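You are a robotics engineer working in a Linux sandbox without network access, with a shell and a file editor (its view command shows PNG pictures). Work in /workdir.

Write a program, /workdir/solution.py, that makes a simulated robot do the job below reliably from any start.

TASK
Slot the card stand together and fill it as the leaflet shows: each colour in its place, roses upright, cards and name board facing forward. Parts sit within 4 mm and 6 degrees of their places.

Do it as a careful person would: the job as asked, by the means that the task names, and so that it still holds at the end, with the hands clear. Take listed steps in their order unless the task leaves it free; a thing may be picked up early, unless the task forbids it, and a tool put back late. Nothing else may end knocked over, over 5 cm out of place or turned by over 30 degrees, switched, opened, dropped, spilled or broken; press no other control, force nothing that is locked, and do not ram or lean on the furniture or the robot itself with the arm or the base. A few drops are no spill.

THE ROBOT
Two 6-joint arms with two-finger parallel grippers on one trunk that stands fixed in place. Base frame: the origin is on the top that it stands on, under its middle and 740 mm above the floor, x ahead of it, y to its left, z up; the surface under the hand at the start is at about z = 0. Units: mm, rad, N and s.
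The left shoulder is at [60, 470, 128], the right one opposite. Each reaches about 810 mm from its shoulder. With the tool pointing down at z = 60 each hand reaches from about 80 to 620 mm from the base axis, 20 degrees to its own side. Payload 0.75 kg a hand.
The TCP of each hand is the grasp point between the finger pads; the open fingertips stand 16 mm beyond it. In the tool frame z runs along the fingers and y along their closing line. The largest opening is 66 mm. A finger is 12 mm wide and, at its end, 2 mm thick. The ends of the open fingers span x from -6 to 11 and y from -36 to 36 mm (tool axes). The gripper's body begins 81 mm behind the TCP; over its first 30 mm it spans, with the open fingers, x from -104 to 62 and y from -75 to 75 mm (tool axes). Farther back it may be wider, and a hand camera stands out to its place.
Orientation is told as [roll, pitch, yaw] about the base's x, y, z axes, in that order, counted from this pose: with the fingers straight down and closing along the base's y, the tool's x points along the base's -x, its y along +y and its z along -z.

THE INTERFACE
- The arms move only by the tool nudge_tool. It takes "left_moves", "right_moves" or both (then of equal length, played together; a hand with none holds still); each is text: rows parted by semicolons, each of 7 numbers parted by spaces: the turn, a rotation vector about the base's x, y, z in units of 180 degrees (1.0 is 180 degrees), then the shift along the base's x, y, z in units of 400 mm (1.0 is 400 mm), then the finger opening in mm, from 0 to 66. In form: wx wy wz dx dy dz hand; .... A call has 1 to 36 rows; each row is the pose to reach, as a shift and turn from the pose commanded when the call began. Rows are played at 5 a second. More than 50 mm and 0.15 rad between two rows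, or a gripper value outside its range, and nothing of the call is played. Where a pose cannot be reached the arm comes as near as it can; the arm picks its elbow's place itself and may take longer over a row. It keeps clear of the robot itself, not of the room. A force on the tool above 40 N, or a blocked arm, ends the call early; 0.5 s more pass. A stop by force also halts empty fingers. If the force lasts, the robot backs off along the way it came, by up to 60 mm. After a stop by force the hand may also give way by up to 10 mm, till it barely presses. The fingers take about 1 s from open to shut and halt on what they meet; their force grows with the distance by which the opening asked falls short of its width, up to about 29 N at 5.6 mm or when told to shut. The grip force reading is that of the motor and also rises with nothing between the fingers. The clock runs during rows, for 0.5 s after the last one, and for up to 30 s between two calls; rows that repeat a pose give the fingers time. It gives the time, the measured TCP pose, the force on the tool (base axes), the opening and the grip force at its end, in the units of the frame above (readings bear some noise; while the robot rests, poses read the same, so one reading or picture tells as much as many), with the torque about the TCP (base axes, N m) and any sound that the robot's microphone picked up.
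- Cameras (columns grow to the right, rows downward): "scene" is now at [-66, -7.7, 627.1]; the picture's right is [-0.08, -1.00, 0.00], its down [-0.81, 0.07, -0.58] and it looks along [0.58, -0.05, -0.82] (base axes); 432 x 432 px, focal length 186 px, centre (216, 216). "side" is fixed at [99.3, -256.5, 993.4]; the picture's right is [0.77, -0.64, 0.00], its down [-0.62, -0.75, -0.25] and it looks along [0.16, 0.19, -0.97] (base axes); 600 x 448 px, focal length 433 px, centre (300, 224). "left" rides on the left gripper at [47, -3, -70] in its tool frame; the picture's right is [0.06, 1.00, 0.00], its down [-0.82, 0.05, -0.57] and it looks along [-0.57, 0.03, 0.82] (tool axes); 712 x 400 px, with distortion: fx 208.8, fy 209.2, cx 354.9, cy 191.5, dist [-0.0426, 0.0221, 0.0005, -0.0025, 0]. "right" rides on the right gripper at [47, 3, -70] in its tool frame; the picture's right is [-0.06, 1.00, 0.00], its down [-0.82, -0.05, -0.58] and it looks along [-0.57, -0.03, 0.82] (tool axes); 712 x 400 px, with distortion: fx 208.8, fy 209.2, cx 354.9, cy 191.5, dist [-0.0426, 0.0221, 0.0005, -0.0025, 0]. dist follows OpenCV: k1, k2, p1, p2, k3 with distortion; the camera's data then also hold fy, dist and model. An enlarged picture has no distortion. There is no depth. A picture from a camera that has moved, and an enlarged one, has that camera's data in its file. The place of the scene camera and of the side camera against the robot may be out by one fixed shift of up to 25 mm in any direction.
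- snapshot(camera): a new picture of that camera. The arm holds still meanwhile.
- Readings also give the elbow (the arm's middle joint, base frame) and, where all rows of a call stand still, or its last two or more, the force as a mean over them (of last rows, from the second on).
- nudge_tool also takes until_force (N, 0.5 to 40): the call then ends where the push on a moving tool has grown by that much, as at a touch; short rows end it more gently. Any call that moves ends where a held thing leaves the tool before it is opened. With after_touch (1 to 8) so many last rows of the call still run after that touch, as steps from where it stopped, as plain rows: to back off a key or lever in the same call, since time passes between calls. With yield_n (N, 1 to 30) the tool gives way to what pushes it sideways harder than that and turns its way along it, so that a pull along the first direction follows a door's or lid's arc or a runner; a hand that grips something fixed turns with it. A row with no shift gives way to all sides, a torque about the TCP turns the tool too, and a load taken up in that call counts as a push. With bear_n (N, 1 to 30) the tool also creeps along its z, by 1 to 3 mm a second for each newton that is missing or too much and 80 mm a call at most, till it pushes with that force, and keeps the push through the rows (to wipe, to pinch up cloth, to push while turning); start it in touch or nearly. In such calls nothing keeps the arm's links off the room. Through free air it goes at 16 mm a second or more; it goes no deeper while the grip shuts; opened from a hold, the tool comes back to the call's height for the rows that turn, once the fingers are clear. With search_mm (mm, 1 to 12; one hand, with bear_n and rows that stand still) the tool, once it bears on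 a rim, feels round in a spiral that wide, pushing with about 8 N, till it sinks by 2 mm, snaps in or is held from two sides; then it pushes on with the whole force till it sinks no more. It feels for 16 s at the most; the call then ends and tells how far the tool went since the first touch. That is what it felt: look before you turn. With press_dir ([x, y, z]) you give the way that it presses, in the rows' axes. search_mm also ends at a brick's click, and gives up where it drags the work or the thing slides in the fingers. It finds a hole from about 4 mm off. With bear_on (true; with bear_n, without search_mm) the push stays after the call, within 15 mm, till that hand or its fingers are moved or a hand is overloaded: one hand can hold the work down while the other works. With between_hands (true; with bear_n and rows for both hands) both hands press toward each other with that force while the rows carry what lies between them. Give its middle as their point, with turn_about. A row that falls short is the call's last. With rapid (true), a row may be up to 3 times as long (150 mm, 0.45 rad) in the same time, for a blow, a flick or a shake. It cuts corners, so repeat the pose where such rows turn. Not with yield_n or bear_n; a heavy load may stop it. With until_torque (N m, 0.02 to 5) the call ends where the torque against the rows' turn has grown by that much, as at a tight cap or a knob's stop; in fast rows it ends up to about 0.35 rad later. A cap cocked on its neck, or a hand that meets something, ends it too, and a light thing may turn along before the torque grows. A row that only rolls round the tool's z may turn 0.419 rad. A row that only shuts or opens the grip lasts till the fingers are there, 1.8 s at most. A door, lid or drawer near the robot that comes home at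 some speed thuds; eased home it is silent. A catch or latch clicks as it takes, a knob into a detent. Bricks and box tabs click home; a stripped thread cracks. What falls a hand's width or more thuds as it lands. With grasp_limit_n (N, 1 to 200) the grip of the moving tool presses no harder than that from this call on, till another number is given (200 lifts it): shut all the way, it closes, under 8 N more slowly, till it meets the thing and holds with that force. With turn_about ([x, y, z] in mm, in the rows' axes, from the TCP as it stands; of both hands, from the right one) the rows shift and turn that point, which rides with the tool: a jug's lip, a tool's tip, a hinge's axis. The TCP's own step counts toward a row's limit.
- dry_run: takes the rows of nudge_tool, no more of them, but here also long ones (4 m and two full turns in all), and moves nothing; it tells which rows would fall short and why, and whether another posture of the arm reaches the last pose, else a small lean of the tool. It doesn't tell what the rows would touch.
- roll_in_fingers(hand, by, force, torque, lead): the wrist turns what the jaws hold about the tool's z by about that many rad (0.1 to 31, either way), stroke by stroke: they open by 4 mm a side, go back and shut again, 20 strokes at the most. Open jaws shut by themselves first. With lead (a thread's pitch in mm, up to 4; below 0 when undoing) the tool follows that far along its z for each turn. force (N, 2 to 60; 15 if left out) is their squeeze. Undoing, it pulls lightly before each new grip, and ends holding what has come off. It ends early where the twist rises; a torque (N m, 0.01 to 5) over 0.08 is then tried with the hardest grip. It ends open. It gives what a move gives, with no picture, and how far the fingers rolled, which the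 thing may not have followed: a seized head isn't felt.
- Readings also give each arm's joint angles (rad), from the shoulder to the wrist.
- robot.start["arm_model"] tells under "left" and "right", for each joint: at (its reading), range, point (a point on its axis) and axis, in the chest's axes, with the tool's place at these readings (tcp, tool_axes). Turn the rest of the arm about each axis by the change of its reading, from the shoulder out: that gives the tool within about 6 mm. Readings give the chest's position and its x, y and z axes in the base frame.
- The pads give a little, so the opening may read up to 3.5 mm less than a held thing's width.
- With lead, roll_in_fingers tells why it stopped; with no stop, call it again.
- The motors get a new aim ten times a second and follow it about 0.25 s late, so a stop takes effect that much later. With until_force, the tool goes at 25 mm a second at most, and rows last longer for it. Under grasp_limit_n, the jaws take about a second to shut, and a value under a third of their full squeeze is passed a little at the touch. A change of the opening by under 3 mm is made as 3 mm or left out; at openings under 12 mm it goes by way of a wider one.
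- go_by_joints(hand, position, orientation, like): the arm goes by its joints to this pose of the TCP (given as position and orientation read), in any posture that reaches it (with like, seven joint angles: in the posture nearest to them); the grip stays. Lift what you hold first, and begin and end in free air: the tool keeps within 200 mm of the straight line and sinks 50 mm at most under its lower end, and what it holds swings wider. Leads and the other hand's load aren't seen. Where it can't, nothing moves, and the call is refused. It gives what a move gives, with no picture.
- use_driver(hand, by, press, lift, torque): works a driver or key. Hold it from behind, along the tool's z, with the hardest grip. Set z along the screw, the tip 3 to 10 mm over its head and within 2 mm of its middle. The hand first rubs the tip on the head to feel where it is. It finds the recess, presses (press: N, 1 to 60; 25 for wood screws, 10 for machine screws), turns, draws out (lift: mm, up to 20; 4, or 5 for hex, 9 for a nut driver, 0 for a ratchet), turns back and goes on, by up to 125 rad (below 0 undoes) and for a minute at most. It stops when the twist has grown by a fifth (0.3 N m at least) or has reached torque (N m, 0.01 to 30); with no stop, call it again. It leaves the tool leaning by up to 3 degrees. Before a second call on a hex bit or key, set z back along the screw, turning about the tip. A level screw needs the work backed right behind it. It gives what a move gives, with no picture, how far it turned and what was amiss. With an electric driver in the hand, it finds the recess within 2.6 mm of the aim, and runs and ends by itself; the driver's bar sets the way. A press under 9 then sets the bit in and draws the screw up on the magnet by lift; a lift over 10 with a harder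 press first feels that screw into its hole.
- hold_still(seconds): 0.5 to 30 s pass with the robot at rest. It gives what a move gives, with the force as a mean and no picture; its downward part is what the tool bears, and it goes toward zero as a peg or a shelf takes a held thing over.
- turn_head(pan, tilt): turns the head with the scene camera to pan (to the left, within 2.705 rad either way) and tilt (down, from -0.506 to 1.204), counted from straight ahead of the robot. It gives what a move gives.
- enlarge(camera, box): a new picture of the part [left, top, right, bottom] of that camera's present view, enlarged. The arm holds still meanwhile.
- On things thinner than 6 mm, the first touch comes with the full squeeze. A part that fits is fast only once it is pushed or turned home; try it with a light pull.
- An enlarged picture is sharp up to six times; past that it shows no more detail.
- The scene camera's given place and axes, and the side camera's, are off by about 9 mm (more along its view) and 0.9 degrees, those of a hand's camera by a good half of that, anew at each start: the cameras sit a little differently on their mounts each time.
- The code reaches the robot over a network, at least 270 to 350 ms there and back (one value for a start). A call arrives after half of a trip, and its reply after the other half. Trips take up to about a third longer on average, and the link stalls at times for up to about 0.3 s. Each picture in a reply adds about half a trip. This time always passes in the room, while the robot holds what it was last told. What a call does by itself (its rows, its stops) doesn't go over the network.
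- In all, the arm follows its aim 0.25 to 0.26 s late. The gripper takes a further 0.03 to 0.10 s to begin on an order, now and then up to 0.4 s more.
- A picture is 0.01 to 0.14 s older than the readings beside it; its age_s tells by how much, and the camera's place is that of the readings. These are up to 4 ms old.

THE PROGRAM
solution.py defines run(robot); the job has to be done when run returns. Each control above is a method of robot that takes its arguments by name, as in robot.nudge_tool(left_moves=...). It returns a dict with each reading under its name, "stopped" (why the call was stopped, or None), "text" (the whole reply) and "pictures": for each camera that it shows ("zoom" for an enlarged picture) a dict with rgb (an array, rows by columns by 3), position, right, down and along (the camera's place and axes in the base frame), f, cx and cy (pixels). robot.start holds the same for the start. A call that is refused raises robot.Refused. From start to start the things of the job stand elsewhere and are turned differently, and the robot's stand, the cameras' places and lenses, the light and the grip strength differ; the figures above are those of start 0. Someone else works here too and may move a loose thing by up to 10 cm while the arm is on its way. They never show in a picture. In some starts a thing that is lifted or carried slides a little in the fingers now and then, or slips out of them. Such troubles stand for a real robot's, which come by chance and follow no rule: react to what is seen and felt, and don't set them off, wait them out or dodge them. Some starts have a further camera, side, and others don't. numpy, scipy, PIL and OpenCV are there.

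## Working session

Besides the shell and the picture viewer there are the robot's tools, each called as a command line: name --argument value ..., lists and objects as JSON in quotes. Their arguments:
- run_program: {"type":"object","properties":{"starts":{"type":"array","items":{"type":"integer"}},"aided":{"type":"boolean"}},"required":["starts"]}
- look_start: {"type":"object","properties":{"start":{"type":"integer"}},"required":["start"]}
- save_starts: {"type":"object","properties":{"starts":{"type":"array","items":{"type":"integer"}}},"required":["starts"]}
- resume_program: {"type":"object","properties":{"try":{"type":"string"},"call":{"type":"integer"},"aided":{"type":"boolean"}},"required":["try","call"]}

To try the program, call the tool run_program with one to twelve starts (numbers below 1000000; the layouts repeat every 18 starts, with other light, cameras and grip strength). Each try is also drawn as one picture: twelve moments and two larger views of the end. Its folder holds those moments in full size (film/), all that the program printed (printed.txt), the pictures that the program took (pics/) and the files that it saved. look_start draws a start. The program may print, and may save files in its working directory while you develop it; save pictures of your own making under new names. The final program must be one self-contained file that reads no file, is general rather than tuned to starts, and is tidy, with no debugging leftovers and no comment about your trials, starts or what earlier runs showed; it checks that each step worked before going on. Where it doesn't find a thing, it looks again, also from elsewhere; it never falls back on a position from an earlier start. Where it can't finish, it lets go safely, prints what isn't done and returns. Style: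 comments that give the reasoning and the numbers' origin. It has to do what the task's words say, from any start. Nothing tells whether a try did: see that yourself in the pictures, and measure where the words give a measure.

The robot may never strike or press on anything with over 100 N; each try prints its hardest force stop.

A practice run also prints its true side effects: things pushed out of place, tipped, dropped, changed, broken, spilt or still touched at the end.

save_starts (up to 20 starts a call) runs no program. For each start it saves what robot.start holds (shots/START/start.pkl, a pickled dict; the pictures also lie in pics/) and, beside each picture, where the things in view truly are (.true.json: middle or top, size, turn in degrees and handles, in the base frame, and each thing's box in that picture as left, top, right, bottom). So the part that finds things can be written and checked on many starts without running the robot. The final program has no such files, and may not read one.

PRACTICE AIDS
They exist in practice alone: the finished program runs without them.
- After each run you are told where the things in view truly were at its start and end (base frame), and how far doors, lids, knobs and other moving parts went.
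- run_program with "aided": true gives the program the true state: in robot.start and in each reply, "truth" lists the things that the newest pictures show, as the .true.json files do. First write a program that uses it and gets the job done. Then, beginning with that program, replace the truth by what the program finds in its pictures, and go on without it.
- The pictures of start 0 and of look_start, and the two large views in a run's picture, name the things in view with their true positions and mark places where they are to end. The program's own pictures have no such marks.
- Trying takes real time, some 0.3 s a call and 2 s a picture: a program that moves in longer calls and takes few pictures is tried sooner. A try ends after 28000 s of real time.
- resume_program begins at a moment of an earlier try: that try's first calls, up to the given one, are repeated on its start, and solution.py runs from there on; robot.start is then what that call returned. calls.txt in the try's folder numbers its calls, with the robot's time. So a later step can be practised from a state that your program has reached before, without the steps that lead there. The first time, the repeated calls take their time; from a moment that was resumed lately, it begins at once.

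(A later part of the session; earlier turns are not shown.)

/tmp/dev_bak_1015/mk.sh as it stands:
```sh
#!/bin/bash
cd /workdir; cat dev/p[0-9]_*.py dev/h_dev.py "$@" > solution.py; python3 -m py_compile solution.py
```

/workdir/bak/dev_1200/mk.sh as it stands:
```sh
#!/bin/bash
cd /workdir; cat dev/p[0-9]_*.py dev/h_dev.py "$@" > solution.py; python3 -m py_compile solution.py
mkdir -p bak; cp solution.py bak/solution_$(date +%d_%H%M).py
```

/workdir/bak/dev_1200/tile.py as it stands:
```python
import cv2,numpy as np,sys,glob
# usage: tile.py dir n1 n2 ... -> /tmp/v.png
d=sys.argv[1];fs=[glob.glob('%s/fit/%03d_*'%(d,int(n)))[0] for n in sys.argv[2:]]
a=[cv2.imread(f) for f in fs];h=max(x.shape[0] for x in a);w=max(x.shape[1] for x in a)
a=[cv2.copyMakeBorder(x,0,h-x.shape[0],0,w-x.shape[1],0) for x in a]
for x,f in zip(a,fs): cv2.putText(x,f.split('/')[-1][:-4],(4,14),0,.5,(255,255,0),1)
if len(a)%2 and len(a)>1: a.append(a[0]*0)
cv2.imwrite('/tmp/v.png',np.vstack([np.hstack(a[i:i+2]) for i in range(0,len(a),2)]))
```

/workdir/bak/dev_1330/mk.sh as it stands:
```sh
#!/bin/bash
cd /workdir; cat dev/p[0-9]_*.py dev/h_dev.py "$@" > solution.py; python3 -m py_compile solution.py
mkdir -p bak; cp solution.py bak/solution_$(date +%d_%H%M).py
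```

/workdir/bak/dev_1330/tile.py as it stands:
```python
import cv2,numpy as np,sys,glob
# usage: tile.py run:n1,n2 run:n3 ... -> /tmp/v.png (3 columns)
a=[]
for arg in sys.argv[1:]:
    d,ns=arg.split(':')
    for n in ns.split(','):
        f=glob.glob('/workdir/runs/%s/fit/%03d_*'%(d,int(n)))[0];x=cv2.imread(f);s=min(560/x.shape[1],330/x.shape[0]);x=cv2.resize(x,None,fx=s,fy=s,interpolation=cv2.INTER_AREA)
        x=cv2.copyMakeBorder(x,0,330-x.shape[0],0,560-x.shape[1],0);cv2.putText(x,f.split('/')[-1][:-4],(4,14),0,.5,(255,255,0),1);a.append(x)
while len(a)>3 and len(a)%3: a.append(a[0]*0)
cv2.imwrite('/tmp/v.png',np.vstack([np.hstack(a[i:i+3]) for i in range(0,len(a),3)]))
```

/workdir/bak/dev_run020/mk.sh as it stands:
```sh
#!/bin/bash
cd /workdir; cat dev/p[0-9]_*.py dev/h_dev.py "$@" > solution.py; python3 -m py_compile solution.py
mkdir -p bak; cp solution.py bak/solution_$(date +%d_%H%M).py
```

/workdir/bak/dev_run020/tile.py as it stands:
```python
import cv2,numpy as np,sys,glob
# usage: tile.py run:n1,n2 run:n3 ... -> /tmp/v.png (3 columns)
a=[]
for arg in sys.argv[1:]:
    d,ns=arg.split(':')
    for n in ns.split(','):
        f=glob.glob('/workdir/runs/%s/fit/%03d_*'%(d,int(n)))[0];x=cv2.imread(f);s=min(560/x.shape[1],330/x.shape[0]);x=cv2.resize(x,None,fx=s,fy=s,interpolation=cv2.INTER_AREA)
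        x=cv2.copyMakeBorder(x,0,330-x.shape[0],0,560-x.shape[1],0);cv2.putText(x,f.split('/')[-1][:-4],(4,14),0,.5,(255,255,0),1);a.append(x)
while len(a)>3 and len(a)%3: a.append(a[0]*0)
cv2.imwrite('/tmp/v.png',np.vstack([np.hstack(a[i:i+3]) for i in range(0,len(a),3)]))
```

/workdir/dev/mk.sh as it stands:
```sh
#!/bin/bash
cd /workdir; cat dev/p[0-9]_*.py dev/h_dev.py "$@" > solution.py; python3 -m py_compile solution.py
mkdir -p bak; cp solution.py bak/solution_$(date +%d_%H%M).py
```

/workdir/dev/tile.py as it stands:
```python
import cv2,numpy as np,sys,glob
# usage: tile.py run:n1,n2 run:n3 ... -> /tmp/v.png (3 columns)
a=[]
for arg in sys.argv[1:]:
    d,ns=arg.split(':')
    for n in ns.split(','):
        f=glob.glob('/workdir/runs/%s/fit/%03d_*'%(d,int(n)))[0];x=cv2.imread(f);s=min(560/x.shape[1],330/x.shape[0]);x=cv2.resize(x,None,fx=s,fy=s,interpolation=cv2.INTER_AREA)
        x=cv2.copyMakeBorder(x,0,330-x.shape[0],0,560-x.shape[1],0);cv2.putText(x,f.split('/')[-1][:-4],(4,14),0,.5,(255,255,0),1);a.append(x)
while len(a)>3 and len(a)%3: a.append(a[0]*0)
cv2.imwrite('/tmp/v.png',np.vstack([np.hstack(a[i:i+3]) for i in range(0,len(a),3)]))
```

```bash
cd /workdir; grep -vE 'print|creep|  try|  dip|  misses' runs/036_start95/log.txt | cut -c1-200 | head -50; python3 dev/tile.py 036_start95:38,40,42,43,44,46
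```

```text
CHECKPOINT 84 1 t 175.8 wall 163
===== right panel l 9.6 20/62/-30s>52/85/20@[ 280 -110   51] 0.780069586
 fit 39 pre rank0 panel 0.83/149 panel  0.87/45
 moved [-0.12  0.8  -0.17 -0.14  0.03  0.24]
 fit 41 close rank0 panel 0.73/161 panel  0.90/43
 fit 43 at rank0 panel 0.74/158 panel  0.88/38
 grasp miss [-1.1   0.66  0.65 -0.1  -0.19  0.3 ]
 width 5.5
 fit 44 held rank0 panel 0.83/94
 in hand [ 0.61 -0.03 -0.57  0.33  0.11 -0.02] 5.5
 fit 46 pre rank0 panel 0.80/116 base 0.89/40 panel 0.92/164
 moved [ 0.89 -0.69  1.77  0.11  0.02  0.27]
 fit 48 close rank0 panel 0.72/129 base 0.87/30 panel 0.87/160
 fit 50 at rank0 panel 0.84/136 base 0.87/27 panel 0.88/141
 grasp miss [ 0.59  0.71 -1.31 -0.32 -0.14 -0.11]
 width 5.5
 watch 8 [0.91 1.11]
 fit 53 above rank0 panel 0.85/169 base 0.93/56 panel 0.00/1
 fit 56 near rank0 panel 0.84/176 base 0.92/45
  start [-0.7   0.08 17.93 -0.65  0.08 17.63]
  push [-2.76  0.2  13.   -2.53  0.2  12.75]
 fit 59 gate13 rank0 panel 0.75/217 base 0.88/34
 CAUGHT right panel 13
 fit 62 near rank0 panel 0.82/194 base 0.89/48 panel 0.67/1
  start [-0.28 -0.92 17.56  0.77 -0.92 17.81]
 fit 65 gate13 rank0 panel 0.79/221 base 0.90/34
 CAUGHT right panel 13
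 fit 68 near rank0 panel 0.82/190 base 0.86/50 panel 0.50/1
  start [ 0.55 -0.09 17.61  0.9  -0.09 17.95]
 fit 71 gate13 rank0 panel 0.82/200 base 0.82/39
  end [-0.87 -0.48  0.78 -0.6  -0.48  0.88]
 fit 74 done rank0 panel 0.88/237 base 0.90/46
PLACED right panel attempts 3 [-0.22 -0.3   0.41 -0.19  0.2  -0.02] (np.float64(0.8783278208534403), np.float64(237.52348484848486))
END wall 379
```

View /tmp/v.png

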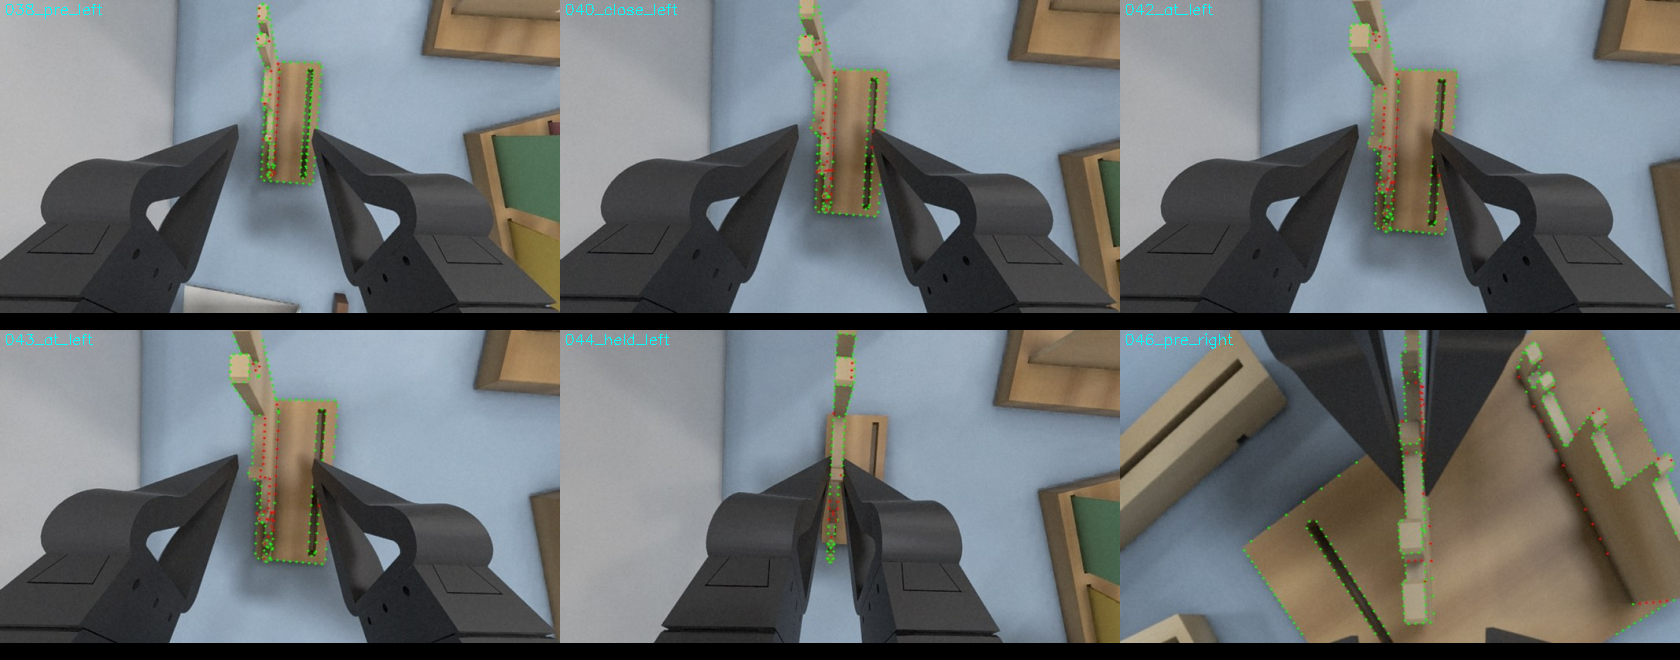

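```bash
cd /workdir; dev/mk.sh
```

```text
(no output)
```

run_program --starts '[100,101,102,103,104,105,106,107,108,110,113,116]'

```text
start 100: the program ran to its end; ended at 1117 s after 616 calls; force stops 0; side effects: none; picture: runs/037_start100/film.png
truly, at the start (base frame, mm): card stand base middle [338.0, -60.0, 10.0], turned 167.0 degrees; stepped side panel middle [469.0, 151.0, 64.0], turned -170.0 degrees; stepped side panel middle [512.0, 158.0, 64.0], turned -170.0 degrees; card ledge middle [220.0, -332.0, 15.0], turned -88.0 degrees; card ledge middle [28.0, -202.0, 15.0], turned -102.0 degrees; card ledge middle [284.0, -316.0, 15.0], turned -86.0 degrees; name board middle [376.0, -344.0, 21.0], turned -108.0 degrees; back rail middle [416.0, -357.0, 25.0], turned -108.0 degrees; greeting card middle [257.0, 150.0, 50.0], turned -95.0 degrees; greeting card middle [326.0, 252.0, 50.0], turned -95.0 degrees; greeting card middle [193.0, 155.0, 50.0], turned -95.0 degrees; greeting card middle [312.0, 145.0, 50.0], turned -95.0 degrees; greeting card middle [202.0, 263.0, 50.0], turned -95.0 degrees; greeting card middle [267.0, 257.0, 50.0], turned -95.0 degrees; wide slotted block middle [260.0, 204.0, 10.0], turned -95.0 degrees; short slotted block middle [491.0, 154.0, 8.0], turned -80.0 degrees
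truly, at the end (base frame, mm): card stand base middle [337.0, -61.0, 10.0], turned 167.0 degrees; stepped side panel middle [269.0, -45.0, 65.0], turned 167.0 degrees; stepped side panel middle [405.0, -78.0, 65.0], turned 167.0 degrees; card ledge middle [337.0, -59.0, 68.0], turned -13.0 degrees; card ledge middle [330.0, -91.0, 98.0], turned -13.0 degrees; card ledge middle [345.0, -27.0, 38.0], turned -14.0 degrees; name board middle [351.0, -4.0, 36.0], turned 167.0 degrees; back rail middle [324.0, -115.0, 114.0], turned 167.0 degrees; greeting card middle [394.0, -36.0, 80.0], turned 166.0 degrees; greeting card middle [297.0, -12.0, 80.0], turned 166.0 degrees; greeting card middle [386.0, -67.0, 110.0], turned 167.0 degrees; greeting card middle [290.0, -45.0, 110.0], turned 167.0 degrees; greeting card middle [379.0, -100.0, 140.0], turned 167.0 degrees; greeting card middle [282.0, -77.0, 140.0], turned 167.0 degrees; long locking wedge middle [244.0, 485.0, 11.0], turned -90.0 degrees; long spacing bar middle [309.0, 445.0, 8.0], turned -88.0 degrees
DONE

start 101: the program ran to its end; ended at 1137 s after 618 calls; force stops 0; side effects: none; picture: runs/037_start101/film.png
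truly, at the start (base frame, mm): card stand base middle [236.0, -2.0, 10.0], turned -155.0 degrees; stepped side panel middle [385.0, 268.0, 64.0], turned -179.0 degrees; stepped side panel middle [429.0, 269.0, 64.0], turned -179.0 degrees; card ledge middle [135.0, -276.0, 15.0], turned -87.0 degrees; card ledge middle [192.0, -244.0, 15.0], turned -94.0 degrees; card ledge middle [280.0, -298.0, 15.0], turned -84.0 degrees; name board middle [380.0, -292.0, 21.0], turned -101.0 degrees; back rail middle [421.0, -300.0, 25.0], turned -101.0 degrees; greeting card middle [268.0, 216.0, 50.0], turned -78.0 degrees; greeting card middle [305.0, 334.0, 50.0], turned -78.0 degrees; greeting card middle [205.0, 203.0, 50.0], turned -78.0 degrees; greeting card middle [322.0, 228.0, 50.0], turned -78.0 degrees; greeting card middle [183.0, 309.0, 50.0], turned -78.0 degrees; greeting card middle [246.0, 322.0, 50.0], turned -78.0 degrees; wide slotted block middle [255.0, 269.0, 10.0], turned -78.0 degrees; short slotted block middle [407.0, 269.0, 8.0], turned -89.0 degrees
truly, at the end (base frame, mm): card stand base middle [237.0, -3.0, 10.0], turned -155.0 degrees; stepped side panel middle [173.0, -32.0, 65.0], turned -155.0 degrees; stepped side panel middle [300.0, 26.0, 65.0], turned -155.0 degrees; card ledge middle [249.0, -31.0, 98.0], turned 25.0 degrees; card ledge middle [235.0, -1.0, 68.0], turned 25.0 degrees; card ledge middle [222.0, 29.0, 38.0], turned 25.0 degrees; name board middle [212.0, 50.0, 36.0], turned -155.0 degrees; back rail middle [260.0, -53.0, 114.0], turned -155.0 degrees; greeting card middle [265.0, 52.0, 80.0], turned -155.0 degrees; greeting card middle [175.0, 10.0, 80.0], turned -155.0 degrees; greeting card middle [279.0,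 22.0, 110.0], turned -155.0 degrees; greeting card middle [188.0, -20.0, 110.0], turned -155.0 degrees; greeting card middle [293.0, -8.0, 140.0], turned -155.0 degrees; greeting card middle [204.0, -49.0, 140.0], turned -155.0 degrees; long spacing bar middle [309.0, 495.0, 8.0], turned -88.0 degrees; long locking wedge middle [244.0, 535.0, 11.0], turned -90.0 degrees
Setback: the ledge is not where it was
DONE

start 102: the program ran to its end; ended at 1164 s after 641 calls; force stops 0; side effects: none; picture: runs/037_start102/film.png
truly, at the start (base frame, mm): card stand base middle [207.0, -2.0, 10.0], turned 165.0 degrees; stepped side panel middle [496.0, 230.0, 64.0], turned 151.0 degrees; stepped side panel middle [535.0, 209.0, 64.0], turned 151.0 degrees; card ledge middle [62.0, -224.0, 15.0], turned 122.0 degrees; card ledge middle [232.0, -265.0, 15.0], turned -88.0 degrees; card ledge middle [421.0, -4.0, 15.0], turned -111.0 degrees; name board middle [372.0, -301.0, 21.0], turned -76.0 degrees; back rail middle [413.0, -290.0, 25.0], turned -76.0 degrees; greeting card middle [220.0, 203.0, 50.0], turned -104.0 degrees; greeting card middle [304.0, 294.0, 50.0], turned -104.0 degrees; greeting card middle [157.0, 218.0, 50.0], turned -104.0 degrees; greeting card middle [274.0, 190.0, 50.0], turned -104.0 degrees; greeting card middle [182.0, 323.0, 50.0], turned -104.0 degrees; greeting card middle [245.0, 308.0, 50.0], turned -104.0 degrees; wide slotted block middle [230.0, 256.0, 10.0], turned -104.0 degrees; low slotted block middle [392.0, -295.0, 7.0], turned -76.0 degrees
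truly, at the end (base frame, mm): card stand base middle [207.0, -2.0, 10.0], turned 165.0 degrees; stepped side panel middle [275.0, -19.0, 65.0], turned -15.0 degrees; stepped side panel middle [139.0, 16.0, 65.0], turned -15.0 degrees; card ledge middle [198.0, -36.0, 38.0], turned -15.0 degrees; card ledge middle [215.0, 28.0, 98.0], turned 165.0 degrees; card ledge middle [206.0, -5.0, 68.0], turned 165.0 degrees; name board middle [192.0, -58.0, 36.0], turned -15.0 degrees; back rail middle [221.0, 52.0, 114.0], turned -15.0 degrees; greeting card middle [149.0, -26.0, 80.0], turned -15.0 degrees; greeting card middle [246.0, -51.0, 80.0], turned -15.0 degrees; greeting card middle [159.0, 6.0, 110.0], turned -15.0 degrees; greeting card middle [255.0, -20.0, 110.0], turned -15.0 degrees; greeting card middle [165.0, 38.0, 140.0], turned -15.0 degrees; greeting card middle [263.0, 12.0, 140.0], turned -15.0 degrees; long spacing bar middle [309.0, 495.0, 8.0], turned -88.0 degrees; long locking wedge middle [244.0, 535.0, 11.0], turned -90.0 degrees
Setback: stopped in row 8 (right hand): the held thing left the tool; the commanded pose is now the measured one
DONE

start 103: the program ran to its end; ended at 1043 s after 582 calls; force stops 0; side effects: none; picture: runs/037_start103/film.png
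truly, at the start (base frame, mm): card stand base middle [209.0, 32.0, 10.0], turned -173.0 degrees; stepped side panel middle [500.0, 279.0, 64.0], turned 149.0 degrees; stepped side panel middle [537.0, 256.0, 64.0], turned 149.0 degrees; card ledge middle [34.0, -231.0, 15.0], turned -121.0 degrees; card ledge middle [179.0, -196.0, 15.0], turned 80.0 degrees; card ledge middle [286.0, -196.0, 15.0], turned -73.0 degrees; name board middle [381.0, -239.0, 21.0], turned -104.0 degrees; back rail middle [421.0, -249.0, 25.0], turned -104.0 degrees; greeting card middle [217.0, 286.0, 50.0], turned -124.0 degrees; greeting card middle [327.0, 342.0, 50.0], turned -124.0 degrees; greeting card middle [163.0, 322.0, 50.0], turned -124.0 degrees; greeting card middle [263.0, 255.0, 50.0], turned -124.0 degrees; greeting card middle [224.0, 411.0, 50.0], turned -124.0 degrees; greeting card middle [278.0, 375.0, 50.0], turned -124.0 degrees; card stand leaflet middle [576.0, -60.0, 133.0], turned -92.0 degrees; low slotted block middle [401.0, -244.0, 7.0], turned -104.0 degrees
truly, at the end (base frame, mm): card stand base middle [209.0, 32.0, 10.0], turned -173.0 degrees; stepped side panel middle [278.0, 41.0, 65.0], turned 7.0 degrees; stepped side panel middle [139.0, 24.0, 65.0], turned 7.0 degrees; card ledge middle [209.0, 30.0, 68.0], turned -173.0 degrees; card ledge middle [205.0, 63.0, 98.0], turned 7.0 degrees; card ledge middle [213.0, -3.0, 38.0], turned -173.0 degrees; name board middle [216.0, -26.0, 36.0], turned 7.0 degrees; back rail middle [202.0, 87.0, 114.0], turned -173.0 degrees; greeting card middle [164.0, -11.0, 80.0], turned 7.0 degrees; greeting card middle [263.0, 1.0, 80.0], turned 7.0 degrees; greeting card middle [160.0, 21.0, 110.0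], turned 7.0 degrees; greeting card middle [259.0, 34.0, 110.0], turned 7.0 degrees; greeting card middle [157.0, 54.0, 140.0], turned 7.0 degrees; greeting card middle [256.0, 66.0, 140.0], turned 7.0 degrees; short locking wedge middle [244.0, 500.0, 11.0], turned -90.0 degrees; long spacing bar middle [309.0, 545.0, 8.0], turned -88.0 degrees
DONE

start 104: the program ran to its end; ended at 1216 s after 625 calls; force stops 0; side effects: none; picture: runs/037_start104/film.png
truly, at the start (base frame, mm): card stand base middle [234.0, 90.0, 10.0], turned -176.0 degrees; stepped side panel middle [441.0, 369.0, 64.0], turned 140.0 degrees; stepped side panel middle [475.0, 341.0, 64.0], turned 140.0 degrees; card ledge middle [144.0, -140.0, 15.0], turned -32.0 degrees; card ledge middle [294.0, -207.0, 15.0], turned -82.0 degrees; card ledge middle [362.0, -167.0, 15.0], turned -88.0 degrees; name board middle [418.0, -151.0, 21.0], turned -96.0 degrees; back rail middle [460.0, -155.0, 25.0], turned -96.0 degrees; greeting card middle [216.0, 313.0, 50.0], turned -112.0 degrees; greeting card middle [311.0, 391.0, 50.0], turned -112.0 degrees; greeting card middle [155.0, 337.0, 50.0], turned -112.0 degrees; greeting card middle [267.0, 292.0, 50.0], turned -112.0 degrees; greeting card middle [196.0, 437.0, 50.0], turned -112.0 degrees; greeting card middle [256.0, 413.0, 50.0], turned -112.0 degrees; wide slotted block middle [233.0, 364.0, 10.0], turned -112.0 degrees; bright roller middle [365.0, -692.0, 24.0], turned 0.0 degrees
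truly, at the end (base frame, mm): card stand base middle [234.0, 90.0, 10.0], turned -176.0 degrees; stepped side panel middle [303.0, 95.0, 65.0], turned 4.0 degrees; stepped side panel middle [164.0, 85.0, 65.0], turned 4.0 degrees; card ledge middle [232.0, 121.0, 98.0], turned 4.0 degrees; card ledge middle [236.0, 55.0, 38.0], turned -176.0 degrees; card ledge middle [234.0, 88.0, 68.0], turned 4.0 degrees; name board middle [237.0, 32.0, 36.0], turned 4.0 degrees; back rail middle [230.0, 145.0, 114.0], turned 4.0 degrees; greeting card middle [185.0, 49.0, 80.0], turned 4.0 degrees; greeting card middle [285.0, 56.0, 80.0], turned 4.0 degrees; greeting card middle [183.0, 82.0, 110.0], turned 4.0 degrees; greeting card middle [284.0, 89.0, 110.0], turned 4.0 degrees; greeting card middle [181.0, 115.0, 140.0], turned 4.0 degrees; greeting card middle [281.0, 122.0, 140.0], turned 4.0 degrees; short locking wedge middle [294.0, 550.0, 11.0], turned -90.0 degrees; double bearing block middle [184.0, -565.0, 18.0], turned -90.0 degrees
Setback: the panel is not where it was
DONE

start 105: the program ran to its end; ended at 1373 s after 758 calls; force stops 0; side effects: none; picture: runs/037_start105/film.png
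truly, at the start (base frame, mm): card stand base middle [265.0, -94.0, 10.0], turned -14.0 degrees; stepped side panel middle [433.0, 117.0, 64.0], turned 172.0 degrees; stepped side panel middle [476.0, 110.0, 64.0], turned 172.0 degrees; card ledge middle [220.0, -490.0, 15.0], turned -120.0 degrees; card ledge middle [320.0, -374.0, 15.0], turned -86.0 degrees; card ledge middle [374.0, -363.0, 15.0], turned -89.0 degrees; name board middle [425.0, -373.0, 21.0], turned -99.0 degrees; back rail middle [467.0, -380.0, 25.0], turned -99.0 degrees; greeting card middle [247.0, 107.0, 50.0], turned -115.0 degrees; greeting card middle [346.0, 180.0, 50.0], turned -115.0 degrees; greeting card middle [188.0, 135.0, 50.0], turned -115.0 degrees; greeting card middle [297.0, 84.0, 50.0], turned -115.0 degrees; greeting card middle [233.0, 233.0, 50.0], turned -115.0 degrees; greeting card middle [292.0, 206.0, 50.0], turned -115.0 degrees; short slotted block middle [455.0, 113.0, 8.0], turned -98.0 degrees; wide slotted block middle [267.0, 158.0, 10.0], turned -115.0 degrees
truly, at the end (base frame, mm): card stand base middle [265.0, -95.0, 10.0], turned -13.0 degrees; stepped side panel middle [197.0, -79.0, 65.0], turned 167.0 degrees; stepped side panel middle [333.0, -111.0, 65.0], turned 167.0 degrees; card ledge middle [265.0, -92.0, 68.0], turned -13.0 degrees; card ledge middle [258.0, -124.0, 98.0], turned -14.0 degrees; card ledge middle [273.0, -60.0, 38.0], turned 166.0 degrees; name board middle [278.0, -38.0, 36.0], turned 167.0 degrees; back rail middle [252.0, -149.0, 114.0], turned 167.0 degrees; greeting card middle [321.0, -70.0, 80.0], turned 166.0 degrees; greeting card middle [224.0, -46.0, 80.0], turned 166.0 degrees; greeting card middle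 [313.0, -101.0, 110.0], turned 167.0 degrees; greeting card middle [216.0, -78.0, 110.0], turned 167.0 degrees; greeting card middle [306.0, -134.0, 140.0], turned 166.0 degrees; greeting card middle [209.0, -110.0, 140.0], turned 166.0 degrees; long locking wedge middle [294.0, 435.0, 11.0], turned -90.0 degrees; letterpress chase middle [319.0, 600.0, 10.0], turned -90.0 degrees
Setback: the ledge is not where it was
DONE

start 106: the program ran to its end; ended at 1159 s after 634 calls; force stops 0; side effects: none; picture: runs/037_start106/film.png
truly, at the start (base frame, mm): card stand base middle [224.0, -21.0, 10.0], turned -172.0 degrees; stepped side panel middle [455.0, 269.0, 64.0], turned 159.0 degrees; stepped side panel middle [497.0, 253.0, 64.0], turned 159.0 degrees; card ledge middle [251.0, -316.0, 15.0], turned 83.0 degrees; card ledge middle [321.0, -291.0, 15.0], turned -88.0 degrees; card ledge middle [369.0, -267.0, 15.0], turned -89.0 degrees; name board middle [416.0, -323.0, 21.0], turned -91.0 degrees; back rail middle [458.0, -324.0, 25.0], turned -91.0 degrees; greeting card middle [259.0, 212.0, 50.0], turned -66.0 degrees; greeting card middle [269.0, 335.0, 50.0], turned -66.0 degrees; greeting card middle [200.0, 185.0, 50.0], turned -66.0 degrees; greeting card middle [309.0, 234.0, 50.0], turned -66.0 degrees; greeting card middle [156.0, 283.0, 50.0], turned -66.0 degrees; greeting card middle [215.0, 310.0, 50.0], turned -66.0 degrees; wide slotted block middle [235.0, 260.0, 10.0], turned -66.0 degrees; short slotted block middle [476.0, 261.0, 8.0], turned -111.0 degrees
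truly, at the end (base frame, mm): card stand base middle [224.0, -21.0, 10.0], turned -172.0 degrees; stepped side panel middle [293.0, -12.0, 65.0], turned -172.0 degrees; stepped side panel middle [154.0, -31.0, 65.0], turned -172.0 degrees; card ledge middle [219.0, 14.0, 38.0], turned -172.0 degrees; card ledge middle [224.0, -19.0, 68.0], turned 8.0 degrees; card ledge middle [228.0, -51.0, 98.0], turned -172.0 degrees; name board middle [216.0, 37.0, 36.0], turned -172.0 degrees; back rail middle [231.0, -76.0, 114.0], turned -172.0 degrees; greeting card middle [268.0, 23.0, 80.0], turned -172.0 degrees; greeting card middle [168.0, 9.0, 80.0], turned -172.0 degrees; greeting card middle [273.0, -9.0, 110.0], turned -172.0 degrees; greeting card middle [173.0, -23.0, 110.0], turned -172.0 degrees; greeting card middle [276.0, -42.0, 140.0], turned -172.0 degrees; greeting card middle [177.0, -55.0, 140.0], turned -172.0 degrees; long locking wedge middle [294.0, 535.0, 11.0], turned -90.0 degrees; short locking wedge middle [294.0, 450.0, 11.0], turned -90.0 degrees
DONE

start 107: the program ran to its end; ended at 656 s after 365 calls; force stops 0; side effects: none; picture: runs/037_start107/film.png
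truly, at the start (base frame, mm): card stand base middle [270.0, -33.0, 10.0], turned -14.0 degrees; stepped side panel middle [446.0, 215.0, 64.0], turned 175.0 degrees; stepped side panel middle [490.0, 211.0, 64.0], turned 175.0 degrees; card ledge middle [111.0, -291.0, 15.0], turned -9.0 degrees; card ledge middle [256.0, -282.0, 15.0], turned -95.0 degrees; card ledge middle [327.0, -297.0, 15.0], turned -90.0 degrees; name board middle [391.0, -314.0, 21.0], turned -75.0 degrees; back rail middle [431.0, -303.0, 25.0], turned -75.0 degrees; greeting card middle [246.0, 171.0, 50.0], turned -84.0 degrees; greeting card middle [295.0, 284.0, 50.0], turned -84.0 degrees; greeting card middle [181.0, 164.0, 50.0], turned -84.0 degrees; greeting card middle [301.0, 176.0, 50.0], turned -84.0 degrees; greeting card middle [170.0, 272.0, 50.0], turned -84.0 degrees; greeting card middle [235.0, 278.0, 50.0], turned -84.0 degrees; low slotted block middle [411.0, -308.0, 7.0], turned -75.0 degrees; wide slotted block middle [238.0, 224.0, 10.0], turned -84.0 degrees
truly, at the end (base frame, mm): card stand base middle [270.0, -33.0, 10.0], turned -14.0 degrees; stepped side panel middle [203.0, -15.0, 65.0], turned 166.0 degrees; stepped side panel middle [338.0, -51.0, 65.0], turned 166.0 degrees; card ledge middle [111.0, -291.0, 15.0], turned -9.0 degrees; card ledge middle [271.0, -30.0, 68.0], turned -15.0 degrees; card ledge middle [279.0, 2.0, 38.0], turned -15.0 degrees; name board middle [388.0, -315.0, 21.0], turned -75.0 degrees; back rail middle [256.0, -86.0, 114.0], turned 165.0 degrees; greeting card middle [246.0, 171.0, 50.0], turned -84.0 degrees; greeting card middle [295.0, 284.0, 50.0], turned -84.0 degrees; greeting card middle [181.0, 164.0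, 50.0], turned -84.0 degrees; greeting card middle [301.0, 176.0, 50.0], turned -84.0 degrees; greeting card middle [170.0, 272.0, 50.0], turned -84.0 degrees; greeting card middle [235.0, 278.0, 50.0], turned -84.0 degrees; long locking wedge middle [244.0, 485.0, 11.0], turned -90.0 degrees; long spacing bar middle [309.0, 445.0, 8.0], turned -88.0 degrees
Setback: no grasp reaches both the part and its place
Setback: no grasp reaches both the part and its place
Setback: no grasp reaches both the part and its place
Setback: no grasp reaches both the part and its place
Setback: no grasp reaches both the part and its place
Setback: no grasp reaches both the part and its place
Setback: no grasp reaches both the part and its place
Setback: no grasp reaches both the part and its place
Not done: back ledge, name board, purple card, red card, blue card, green card, pink card, yellow card
DONE

start 108: the program ran to its end; ended at 1046 s after 595 calls; force stops 0; side effects: none; picture: runs/037_start108/film.png
truly, at the start (base frame, mm): card stand base middle [277.0, -34.0, 10.0], turned -33.0 degrees; stepped side panel middle [539.0, 177.0, 64.0], turned 160.0 degrees; stepped side panel middle [580.0, 161.0, 64.0], turned 160.0 degrees; card ledge middle [160.0, -278.0, 15.0], turned -145.0 degrees; card ledge middle [299.0, -355.0, 15.0], turned -81.0 degrees; card ledge middle [376.0, -329.0, 15.0], turned -97.0 degrees; name board middle [440.0, -278.0, 21.0], turned -89.0 degrees; back rail middle [482.0, -278.0, 25.0], turned -89.0 degrees; greeting card middle [294.0, 184.0, 50.0], turned -93.0 degrees; greeting card middle [359.0, 289.0, 50.0], turned -93.0 degrees; greeting card middle [229.0, 187.0, 50.0], turned -93.0 degrees;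 greeting card middle [349.0, 181.0, 50.0], turned -93.0 degrees; greeting card middle [234.0, 295.0, 50.0], turned -93.0 degrees; greeting card middle [299.0, 292.0, 50.0], turned -93.0 degrees; wide slotted block middle [294.0, 238.0, 10.0], turned -93.0 degrees; low slotted block middle [461.0, -278.0, 7.0], turned -89.0 degrees
truly, at the end (base frame, mm): card stand base middle [275.0, -36.0, 10.0], turned -33.0 degrees; stepped side panel middle [216.0, 2.0, 65.0], turned 147.0 degrees; stepped side panel middle [334.0, -74.0, 65.0], turned 147.0 degrees; card ledge middle [277.0, -34.0, 68.0], turned -33.0 degrees; card ledge middle [259.0, -61.0, 98.0], turned -33.0 degrees; card ledge middle [295.0, -6.0, 38.0], turned -33.0 degrees; name board middle [307.0, 13.0, 36.0], turned 147.0 degrees; back rail middle [245.0, -82.0, 114.0], turned 147.0 degrees; greeting card middle [338.0, -31.0, 80.0], turned 147.0 degrees; greeting card middle [255.0, 23.0, 80.0], turned 147.0 degrees; greeting card middle [320.0, -60.0, 110.0], turned 147.0 degrees; greeting card middle [236.0, -5.0, 110.0], turned 147.0 degrees; greeting card middle [302.0, -86.0, 140.0], turned 147.0 degrees; greeting card middle [218.0, -32.0, 140.0], turned 147.0 degrees; long locking wedge middle [294.0, 485.0, 11.0], turned -90.0 degrees; long spacing bar middle [359.0, 445.0, 8.0], turned -88.0 degrees
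DONE

start 110: the program ran to its end; ended at 1128 s after 609 calls; force stops 0; side effects: none; picture: runs/037_start110/film.png
truly, at the start (base frame, mm): card stand base middle [284.0, -82.0, 10.0], turned 7.0 degrees; stepped side panel middle [351.0, 136.0, 64.0], turned 179.0 degrees; stepped side panel middle [395.0, 135.0, 64.0], turned 179.0 degrees; card ledge middle [443.0, -75.0, 15.0], turned -95.0 degrees; card ledge middle [290.0, -314.0, 15.0], turned 110.0 degrees; card ledge middle [24.0, -200.0, 15.0], turned -33.0 degrees; name board middle [392.0, -366.0, 21.0], turned -73.0 degrees; back rail middle [432.0, -354.0, 25.0], turned -73.0 degrees; greeting card middle [231.0, 141.0, 50.0], turned -84.0 degrees; greeting card middle [280.0, 255.0, 50.0], turned -84.0 degrees; greeting card middle [167.0, 135.0, 50.0], turned -84.0 degrees; greeting card middle [286.0, 147.0, 50.0], turned -84.0 degrees; greeting card middle [156.0, 242.0, 50.0], turned -84.0 degrees; greeting card middle [221.0, 249.0, 50.0], turned -84.0 degrees; short slotted block middle [373.0, 136.0, 8.0], turned -91.0 degrees; wide slotted block middle [223.0, 195.0, 10.0], turned -84.0 degrees
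truly, at the end (base frame, mm): card stand base middle [284.0, -83.0, 10.0], turned 7.0 degrees; stepped side panel middle [353.0, -74.0, 65.0], turned -173.0 degrees; stepped side panel middle [214.0, -91.0, 65.0], turned -173.0 degrees; card ledge middle [279.0, -48.0, 38.0], turned 7.0 degrees; card ledge middle [283.0, -80.0, 68.0], turned -173.0 degrees; card ledge middle [287.0, -113.0, 98.0], turned 7.0 degrees; name board middle [277.0, -24.0, 36.0], turned -173.0 degrees; back rail middle [290.0, -137.0, 114.0], turned -173.0 degrees; greeting card middle [329.0, -40.0, 80.0], turned -173.0 degrees; greeting card middle [229.0, -51.0, 80.0], turned -173.0 degrees; greeting card middle [332.0, -71.0, 110.0], turned -173.0 degrees; greeting card middle [232.0, -84.0, 110.0], turned -173.0 degrees; greeting card middle [337.0, -104.0, 140.0], turned -173.0 degrees; greeting card middle [237.0, -116.0, 140.0], turned -173.0 degrees; long locking wedge middle [244.0, 485.0, 11.0], turned -90.0 degrees; long spacing bar middle [309.0, 445.0, 8.0], turned -88.0 degrees
DONE

start 113: the program ran to its end; ended at 1200 s after 659 calls; force stops 0; side effects: none; picture: runs/037_start113/film.png
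truly, at the start (base frame, mm): card stand base middle [327.0, -105.0, 10.0], turned -91.0 degrees; stepped side panel middle [549.0, 110.0, 64.0], turned -177.0 degrees; stepped side panel middle [593.0, 112.0, 64.0], turned -177.0 degrees; card ledge middle [182.0, -252.0, 15.0], turned -88.0 degrees; card ledge middle [249.0, -372.0, 15.0], turned -100.0 degrees; card ledge middle [335.0, -360.0, 15.0], turned 82.0 degrees; name board middle [405.0, -378.0, 21.0], turned -95.0 degrees; back rail middle [446.0, -382.0, 25.0], turned -95.0 degrees; greeting card middle [254.0, 122.0, 50.0], turned -68.0 degrees; greeting card middle [270.0, 245.0, 50.0], turned -68.0 degrees; greeting card middle [194.0, 98.0, 50.0], turned -68.0 degrees; greeting card middle [306.0, 143.0, 50.0], turned -68.0 degrees; greeting card middle [154.0, 198.0, 50.0], turned -68.0 degrees; greeting card middle [214.0, 223.0, 50.0], turned -68.0 degrees; wide slotted block middle [232.0, 172.0, 10.0], turned -68.0 degrees; low slotted block middle [425.0, -380.0, 7.0], turned -95.0 degrees
truly, at the end (base frame, mm): card stand base middle [327.0, -105.0, 10.0], turned -91.0 degrees; stepped side panel middle [328.0, -35.0, 65.0], turned -91.0 degrees; stepped side panel middle [326.0, -175.0, 65.0], turned -91.0 degrees; card ledge middle [292.0, -104.0, 38.0], turned 89.0 degrees; card ledge middle [357.0, -106.0, 98.0], turned 89.0 degrees; card ledge middle [324.0, -105.0, 68.0], turned -91.0 degrees; name board middle [268.0, -104.0, 36.0], turned -91.0 degrees; back rail middle [382.0, -106.0, 114.0], turned -91.0 degrees; greeting card middle [290.0, -53.0, 80.0], turned -91.0 degrees; greeting card middle [289.0, -154.0, 80.0], turned -91.0 degrees; greeting card middle [322.0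, -55.0, 110.0], turned -91.0 degrees; greeting card middle [320.0, -154.0, 110.0], turned -91.0 degrees; greeting card middle [356.0, -56.0, 140.0], turned -91.0 degrees; greeting card middle [354.0, -156.0, 140.0], turned -91.0 degrees; long locking wedge middle [294.0, 435.0, 11.0], turned -90.0 degrees; letterpress chase middle [319.0, 600.0, 10.0], turned -90.0 degrees
DONE

start 116: the program ran to its end; ended at 1333 s after 701 calls; force stops 0; side effects: none; picture: runs/037_start116/film.png
truly, at the start (base frame, mm): card stand base middle [193.0, -51.0, 10.0], turned 4.0 degrees; stepped side panel middle [506.0, 192.0, 64.0], turned -165.0 degrees; stepped side panel middle [549.0, 203.0, 64.0], turned -165.0 degrees; card ledge middle [176.0, -271.0, 15.0], turned -14.0 degrees; card ledge middle [312.0, -265.0, 15.0], turned -90.0 degrees; card ledge middle [372.0, -322.0, 15.0], turned 86.0 degrees; name board middle [428.0, -265.0, 21.0], turned -90.0 degrees; back rail middle [470.0, -265.0, 25.0], turned -90.0 degrees; greeting card middle [217.0, 136.0, 50.0], turned -122.0 degrees; greeting card middle [325.0, 196.0, 50.0], turned -122.0 degrees; greeting card middle [162.0, 170.0, 50.0], turned -122.0 degrees; greeting card middle [264.0, 107.0, 50.0], turned -122.0 degrees; greeting card middle [219.0, 262.0, 50.0], turned -122.0 degrees; greeting card middle [274.0, 228.0, 50.0], turned -122.0 degrees; wide slotted block middle [244.0, 183.0, 10.0], turned -122.0 degrees; low slotted block middle [449.0, -265.0, 7.0], turned -90.0 degrees
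truly, at the end (base frame, mm): card stand base middle [193.0, -52.0, 10.0], turned 4.0 degrees; stepped side panel middle [123.0, -57.0, 65.0], turned -176.0 degrees; stepped side panel middle [263.0, -47.0, 65.0], turned -176.0 degrees; card ledge middle [192.0, -49.0, 68.0], turned 4.0 degrees; card ledge middle [190.0, -16.0, 38.0], turned -176.0 degrees; card ledge middle [195.0, -82.0, 98.0], turned -176.0 degrees; name board middle [189.0, 7.0, 36.0], turned -176.0 degrees; back rail middle [196.0, -107.0, 114.0], turned -176.0 degrees; greeting card middle [240.0, -11.0, 80.0], turned -176.0 degrees; greeting card middle [141.0, -17.0, 80.0], turned -176.0 degrees; greeting card middle [241.0, -43.0, 110.0], turned -176.0 degrees; greeting card middle [142.0, -50.0, 110.0], turned -176.0 degrees; greeting card middle [244.0, -77.0, 140.0], turned -176.0 degrees; greeting card middle [144.0, -83.0, 140.0], turned -176.0 degrees; long locking wedge middle [294.0, 535.0, 11.0], turned -90.0 degrees; short locking wedge middle [294.0, 450.0, 11.0], turned -90.0 degrees
Setback: the ledge is not where it was
Setback: the goal is taken
DONE
```

```bash
cd /workdir; ls runs/037_start107/state; grep -E '  plan|fronts|=====' runs/037_start107/log.txt | cut -c1-110 | paste - - | head -22; for s in 101 102 104 105 116; do echo "== $s"; grep -E -B3 'SETBACK' runs/037_start$s/log.txt | grep -vE 'creep|print' | cut -c1-200; done; grep -c CAUGHT runs/037_*/log.txt | tr '\n' ' '
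```

```text
002_0.pkl
041_0.pkl
082_1.pkl
145_2.pkl
189_3.pkl
234_4.pkl
275_5.pkl
289_5.pkl
301_5.pkl
313_5.pkl
325_5.pkl
337_5.pkl
349_5.pkl
  plan left panel l 0.8 20/62/-20	  plan right panel l 0.5 20/62/0
  plan back rail r 0.0 0/26/0	  plan front ledge r 0.0 0/21/0
  plan middle ledge r 0.0 0/21/0	  plan back ledge r 1.6 0/21/0
  plan name board r 1.3 0/24/0	  plan purple card l 0.6 17/77/30
  plan red card l 0.1 0/77/10	  plan blue card l 0.1 17/77/10
  plan green card l 0.0 0/77/0	  plan pink card l 0.1 0/77/0
  plan yellow card l 0.0 0/77/0	  plan left panel l 0.6 20/62/-10
  plan right panel l 0.6 20/62/10	  plan back rail r 0.1 0/26/-10
  plan front ledge r 0.0 0/21/0	  plan middle ledge r 0.0 0/21/0
  plan back ledge r 1.6 0/21/0	  plan name board r 1.3 0/24/0
  plan purple card l 0.1 0/77/-10	  plan red card l 0.2 0/77/-20
  plan blue card l 0.1 0/77/-10	  plan green card l 0.3 -17/77/-20
  plan pink card l 0.1 -17/77/-10	  plan yellow card l 1.7 -34/77/-20
fronts [np.float64(5.591881912927902), np.float64(6.276102226217754)]	===== left panel l 0.8 20/62/-20 29.105393433
===== right panel l 0.5 20/62/0 33.021766089	===== back rail r 0.0 0/26/0 39.809192674
===== front ledge r 0.0 0/21/0 44.618359995	===== middle ledge r 0.0 0/21/0 48.775481227
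== 101
 fit 132 close rank0 ledge 0.01/57
SETBACK Failed('the ledge is not where it was')
== 102
 grasp miss [-0.62 -0.14 -0.01 -0.07 -0.05  0.08]
 width 25.6
STOPPED stopped in row 8 (right hand): the held thing left the tool; the commanded pose is now the measured one [418.73  -9.66  86.23 -96.54 142.57   7.87] [-2.5 -4.1 -0.9] 0.0
SETBACK Stopped('stopped in row 8 (right hand): the held thing left the tool; the commanded pose is now the measured one')
== 104
 fit 43 at rank0 panel 0.61/166 panel  0.84/19 yellow 0.91/5
SETBACK Failed('the panel is not where it was')
== 105
 fit 146 close rank0 ledge 0.03/80 board  0.99/52 name b 1.00/7
SETBACK Failed('the ledge is not where it was')
== 116
 fit 126 close rank0 ledge 0.00/54 board  0.99/55 name b 0.88/16
SETBACK Failed('the ledge is not where it was')
--
 fit 186 held rank0 purple 0.80/10
 in hand [ 0.56  0.07 -2.19 -0.96 -0.38 -0.09] 2.0
SETBACK Blocked('the goal is taken')
runs/037_start100/log.txt:2 runs/037_start101/log.txt:1 runs/037_start102/log.txt:2 runs/037_start103/log.txt:0 runs/037_start104/log.txt:0 runs/037_start105/log.txt:8 runs/037_start106/log.txt:2 runs/037_start107/log.txt:2 runs/037_start108/log.txt:0 runs/037_start110/log.txt:1 runs/037_start113/log.txt:3 runs/037_start116/log.txt:1 
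```

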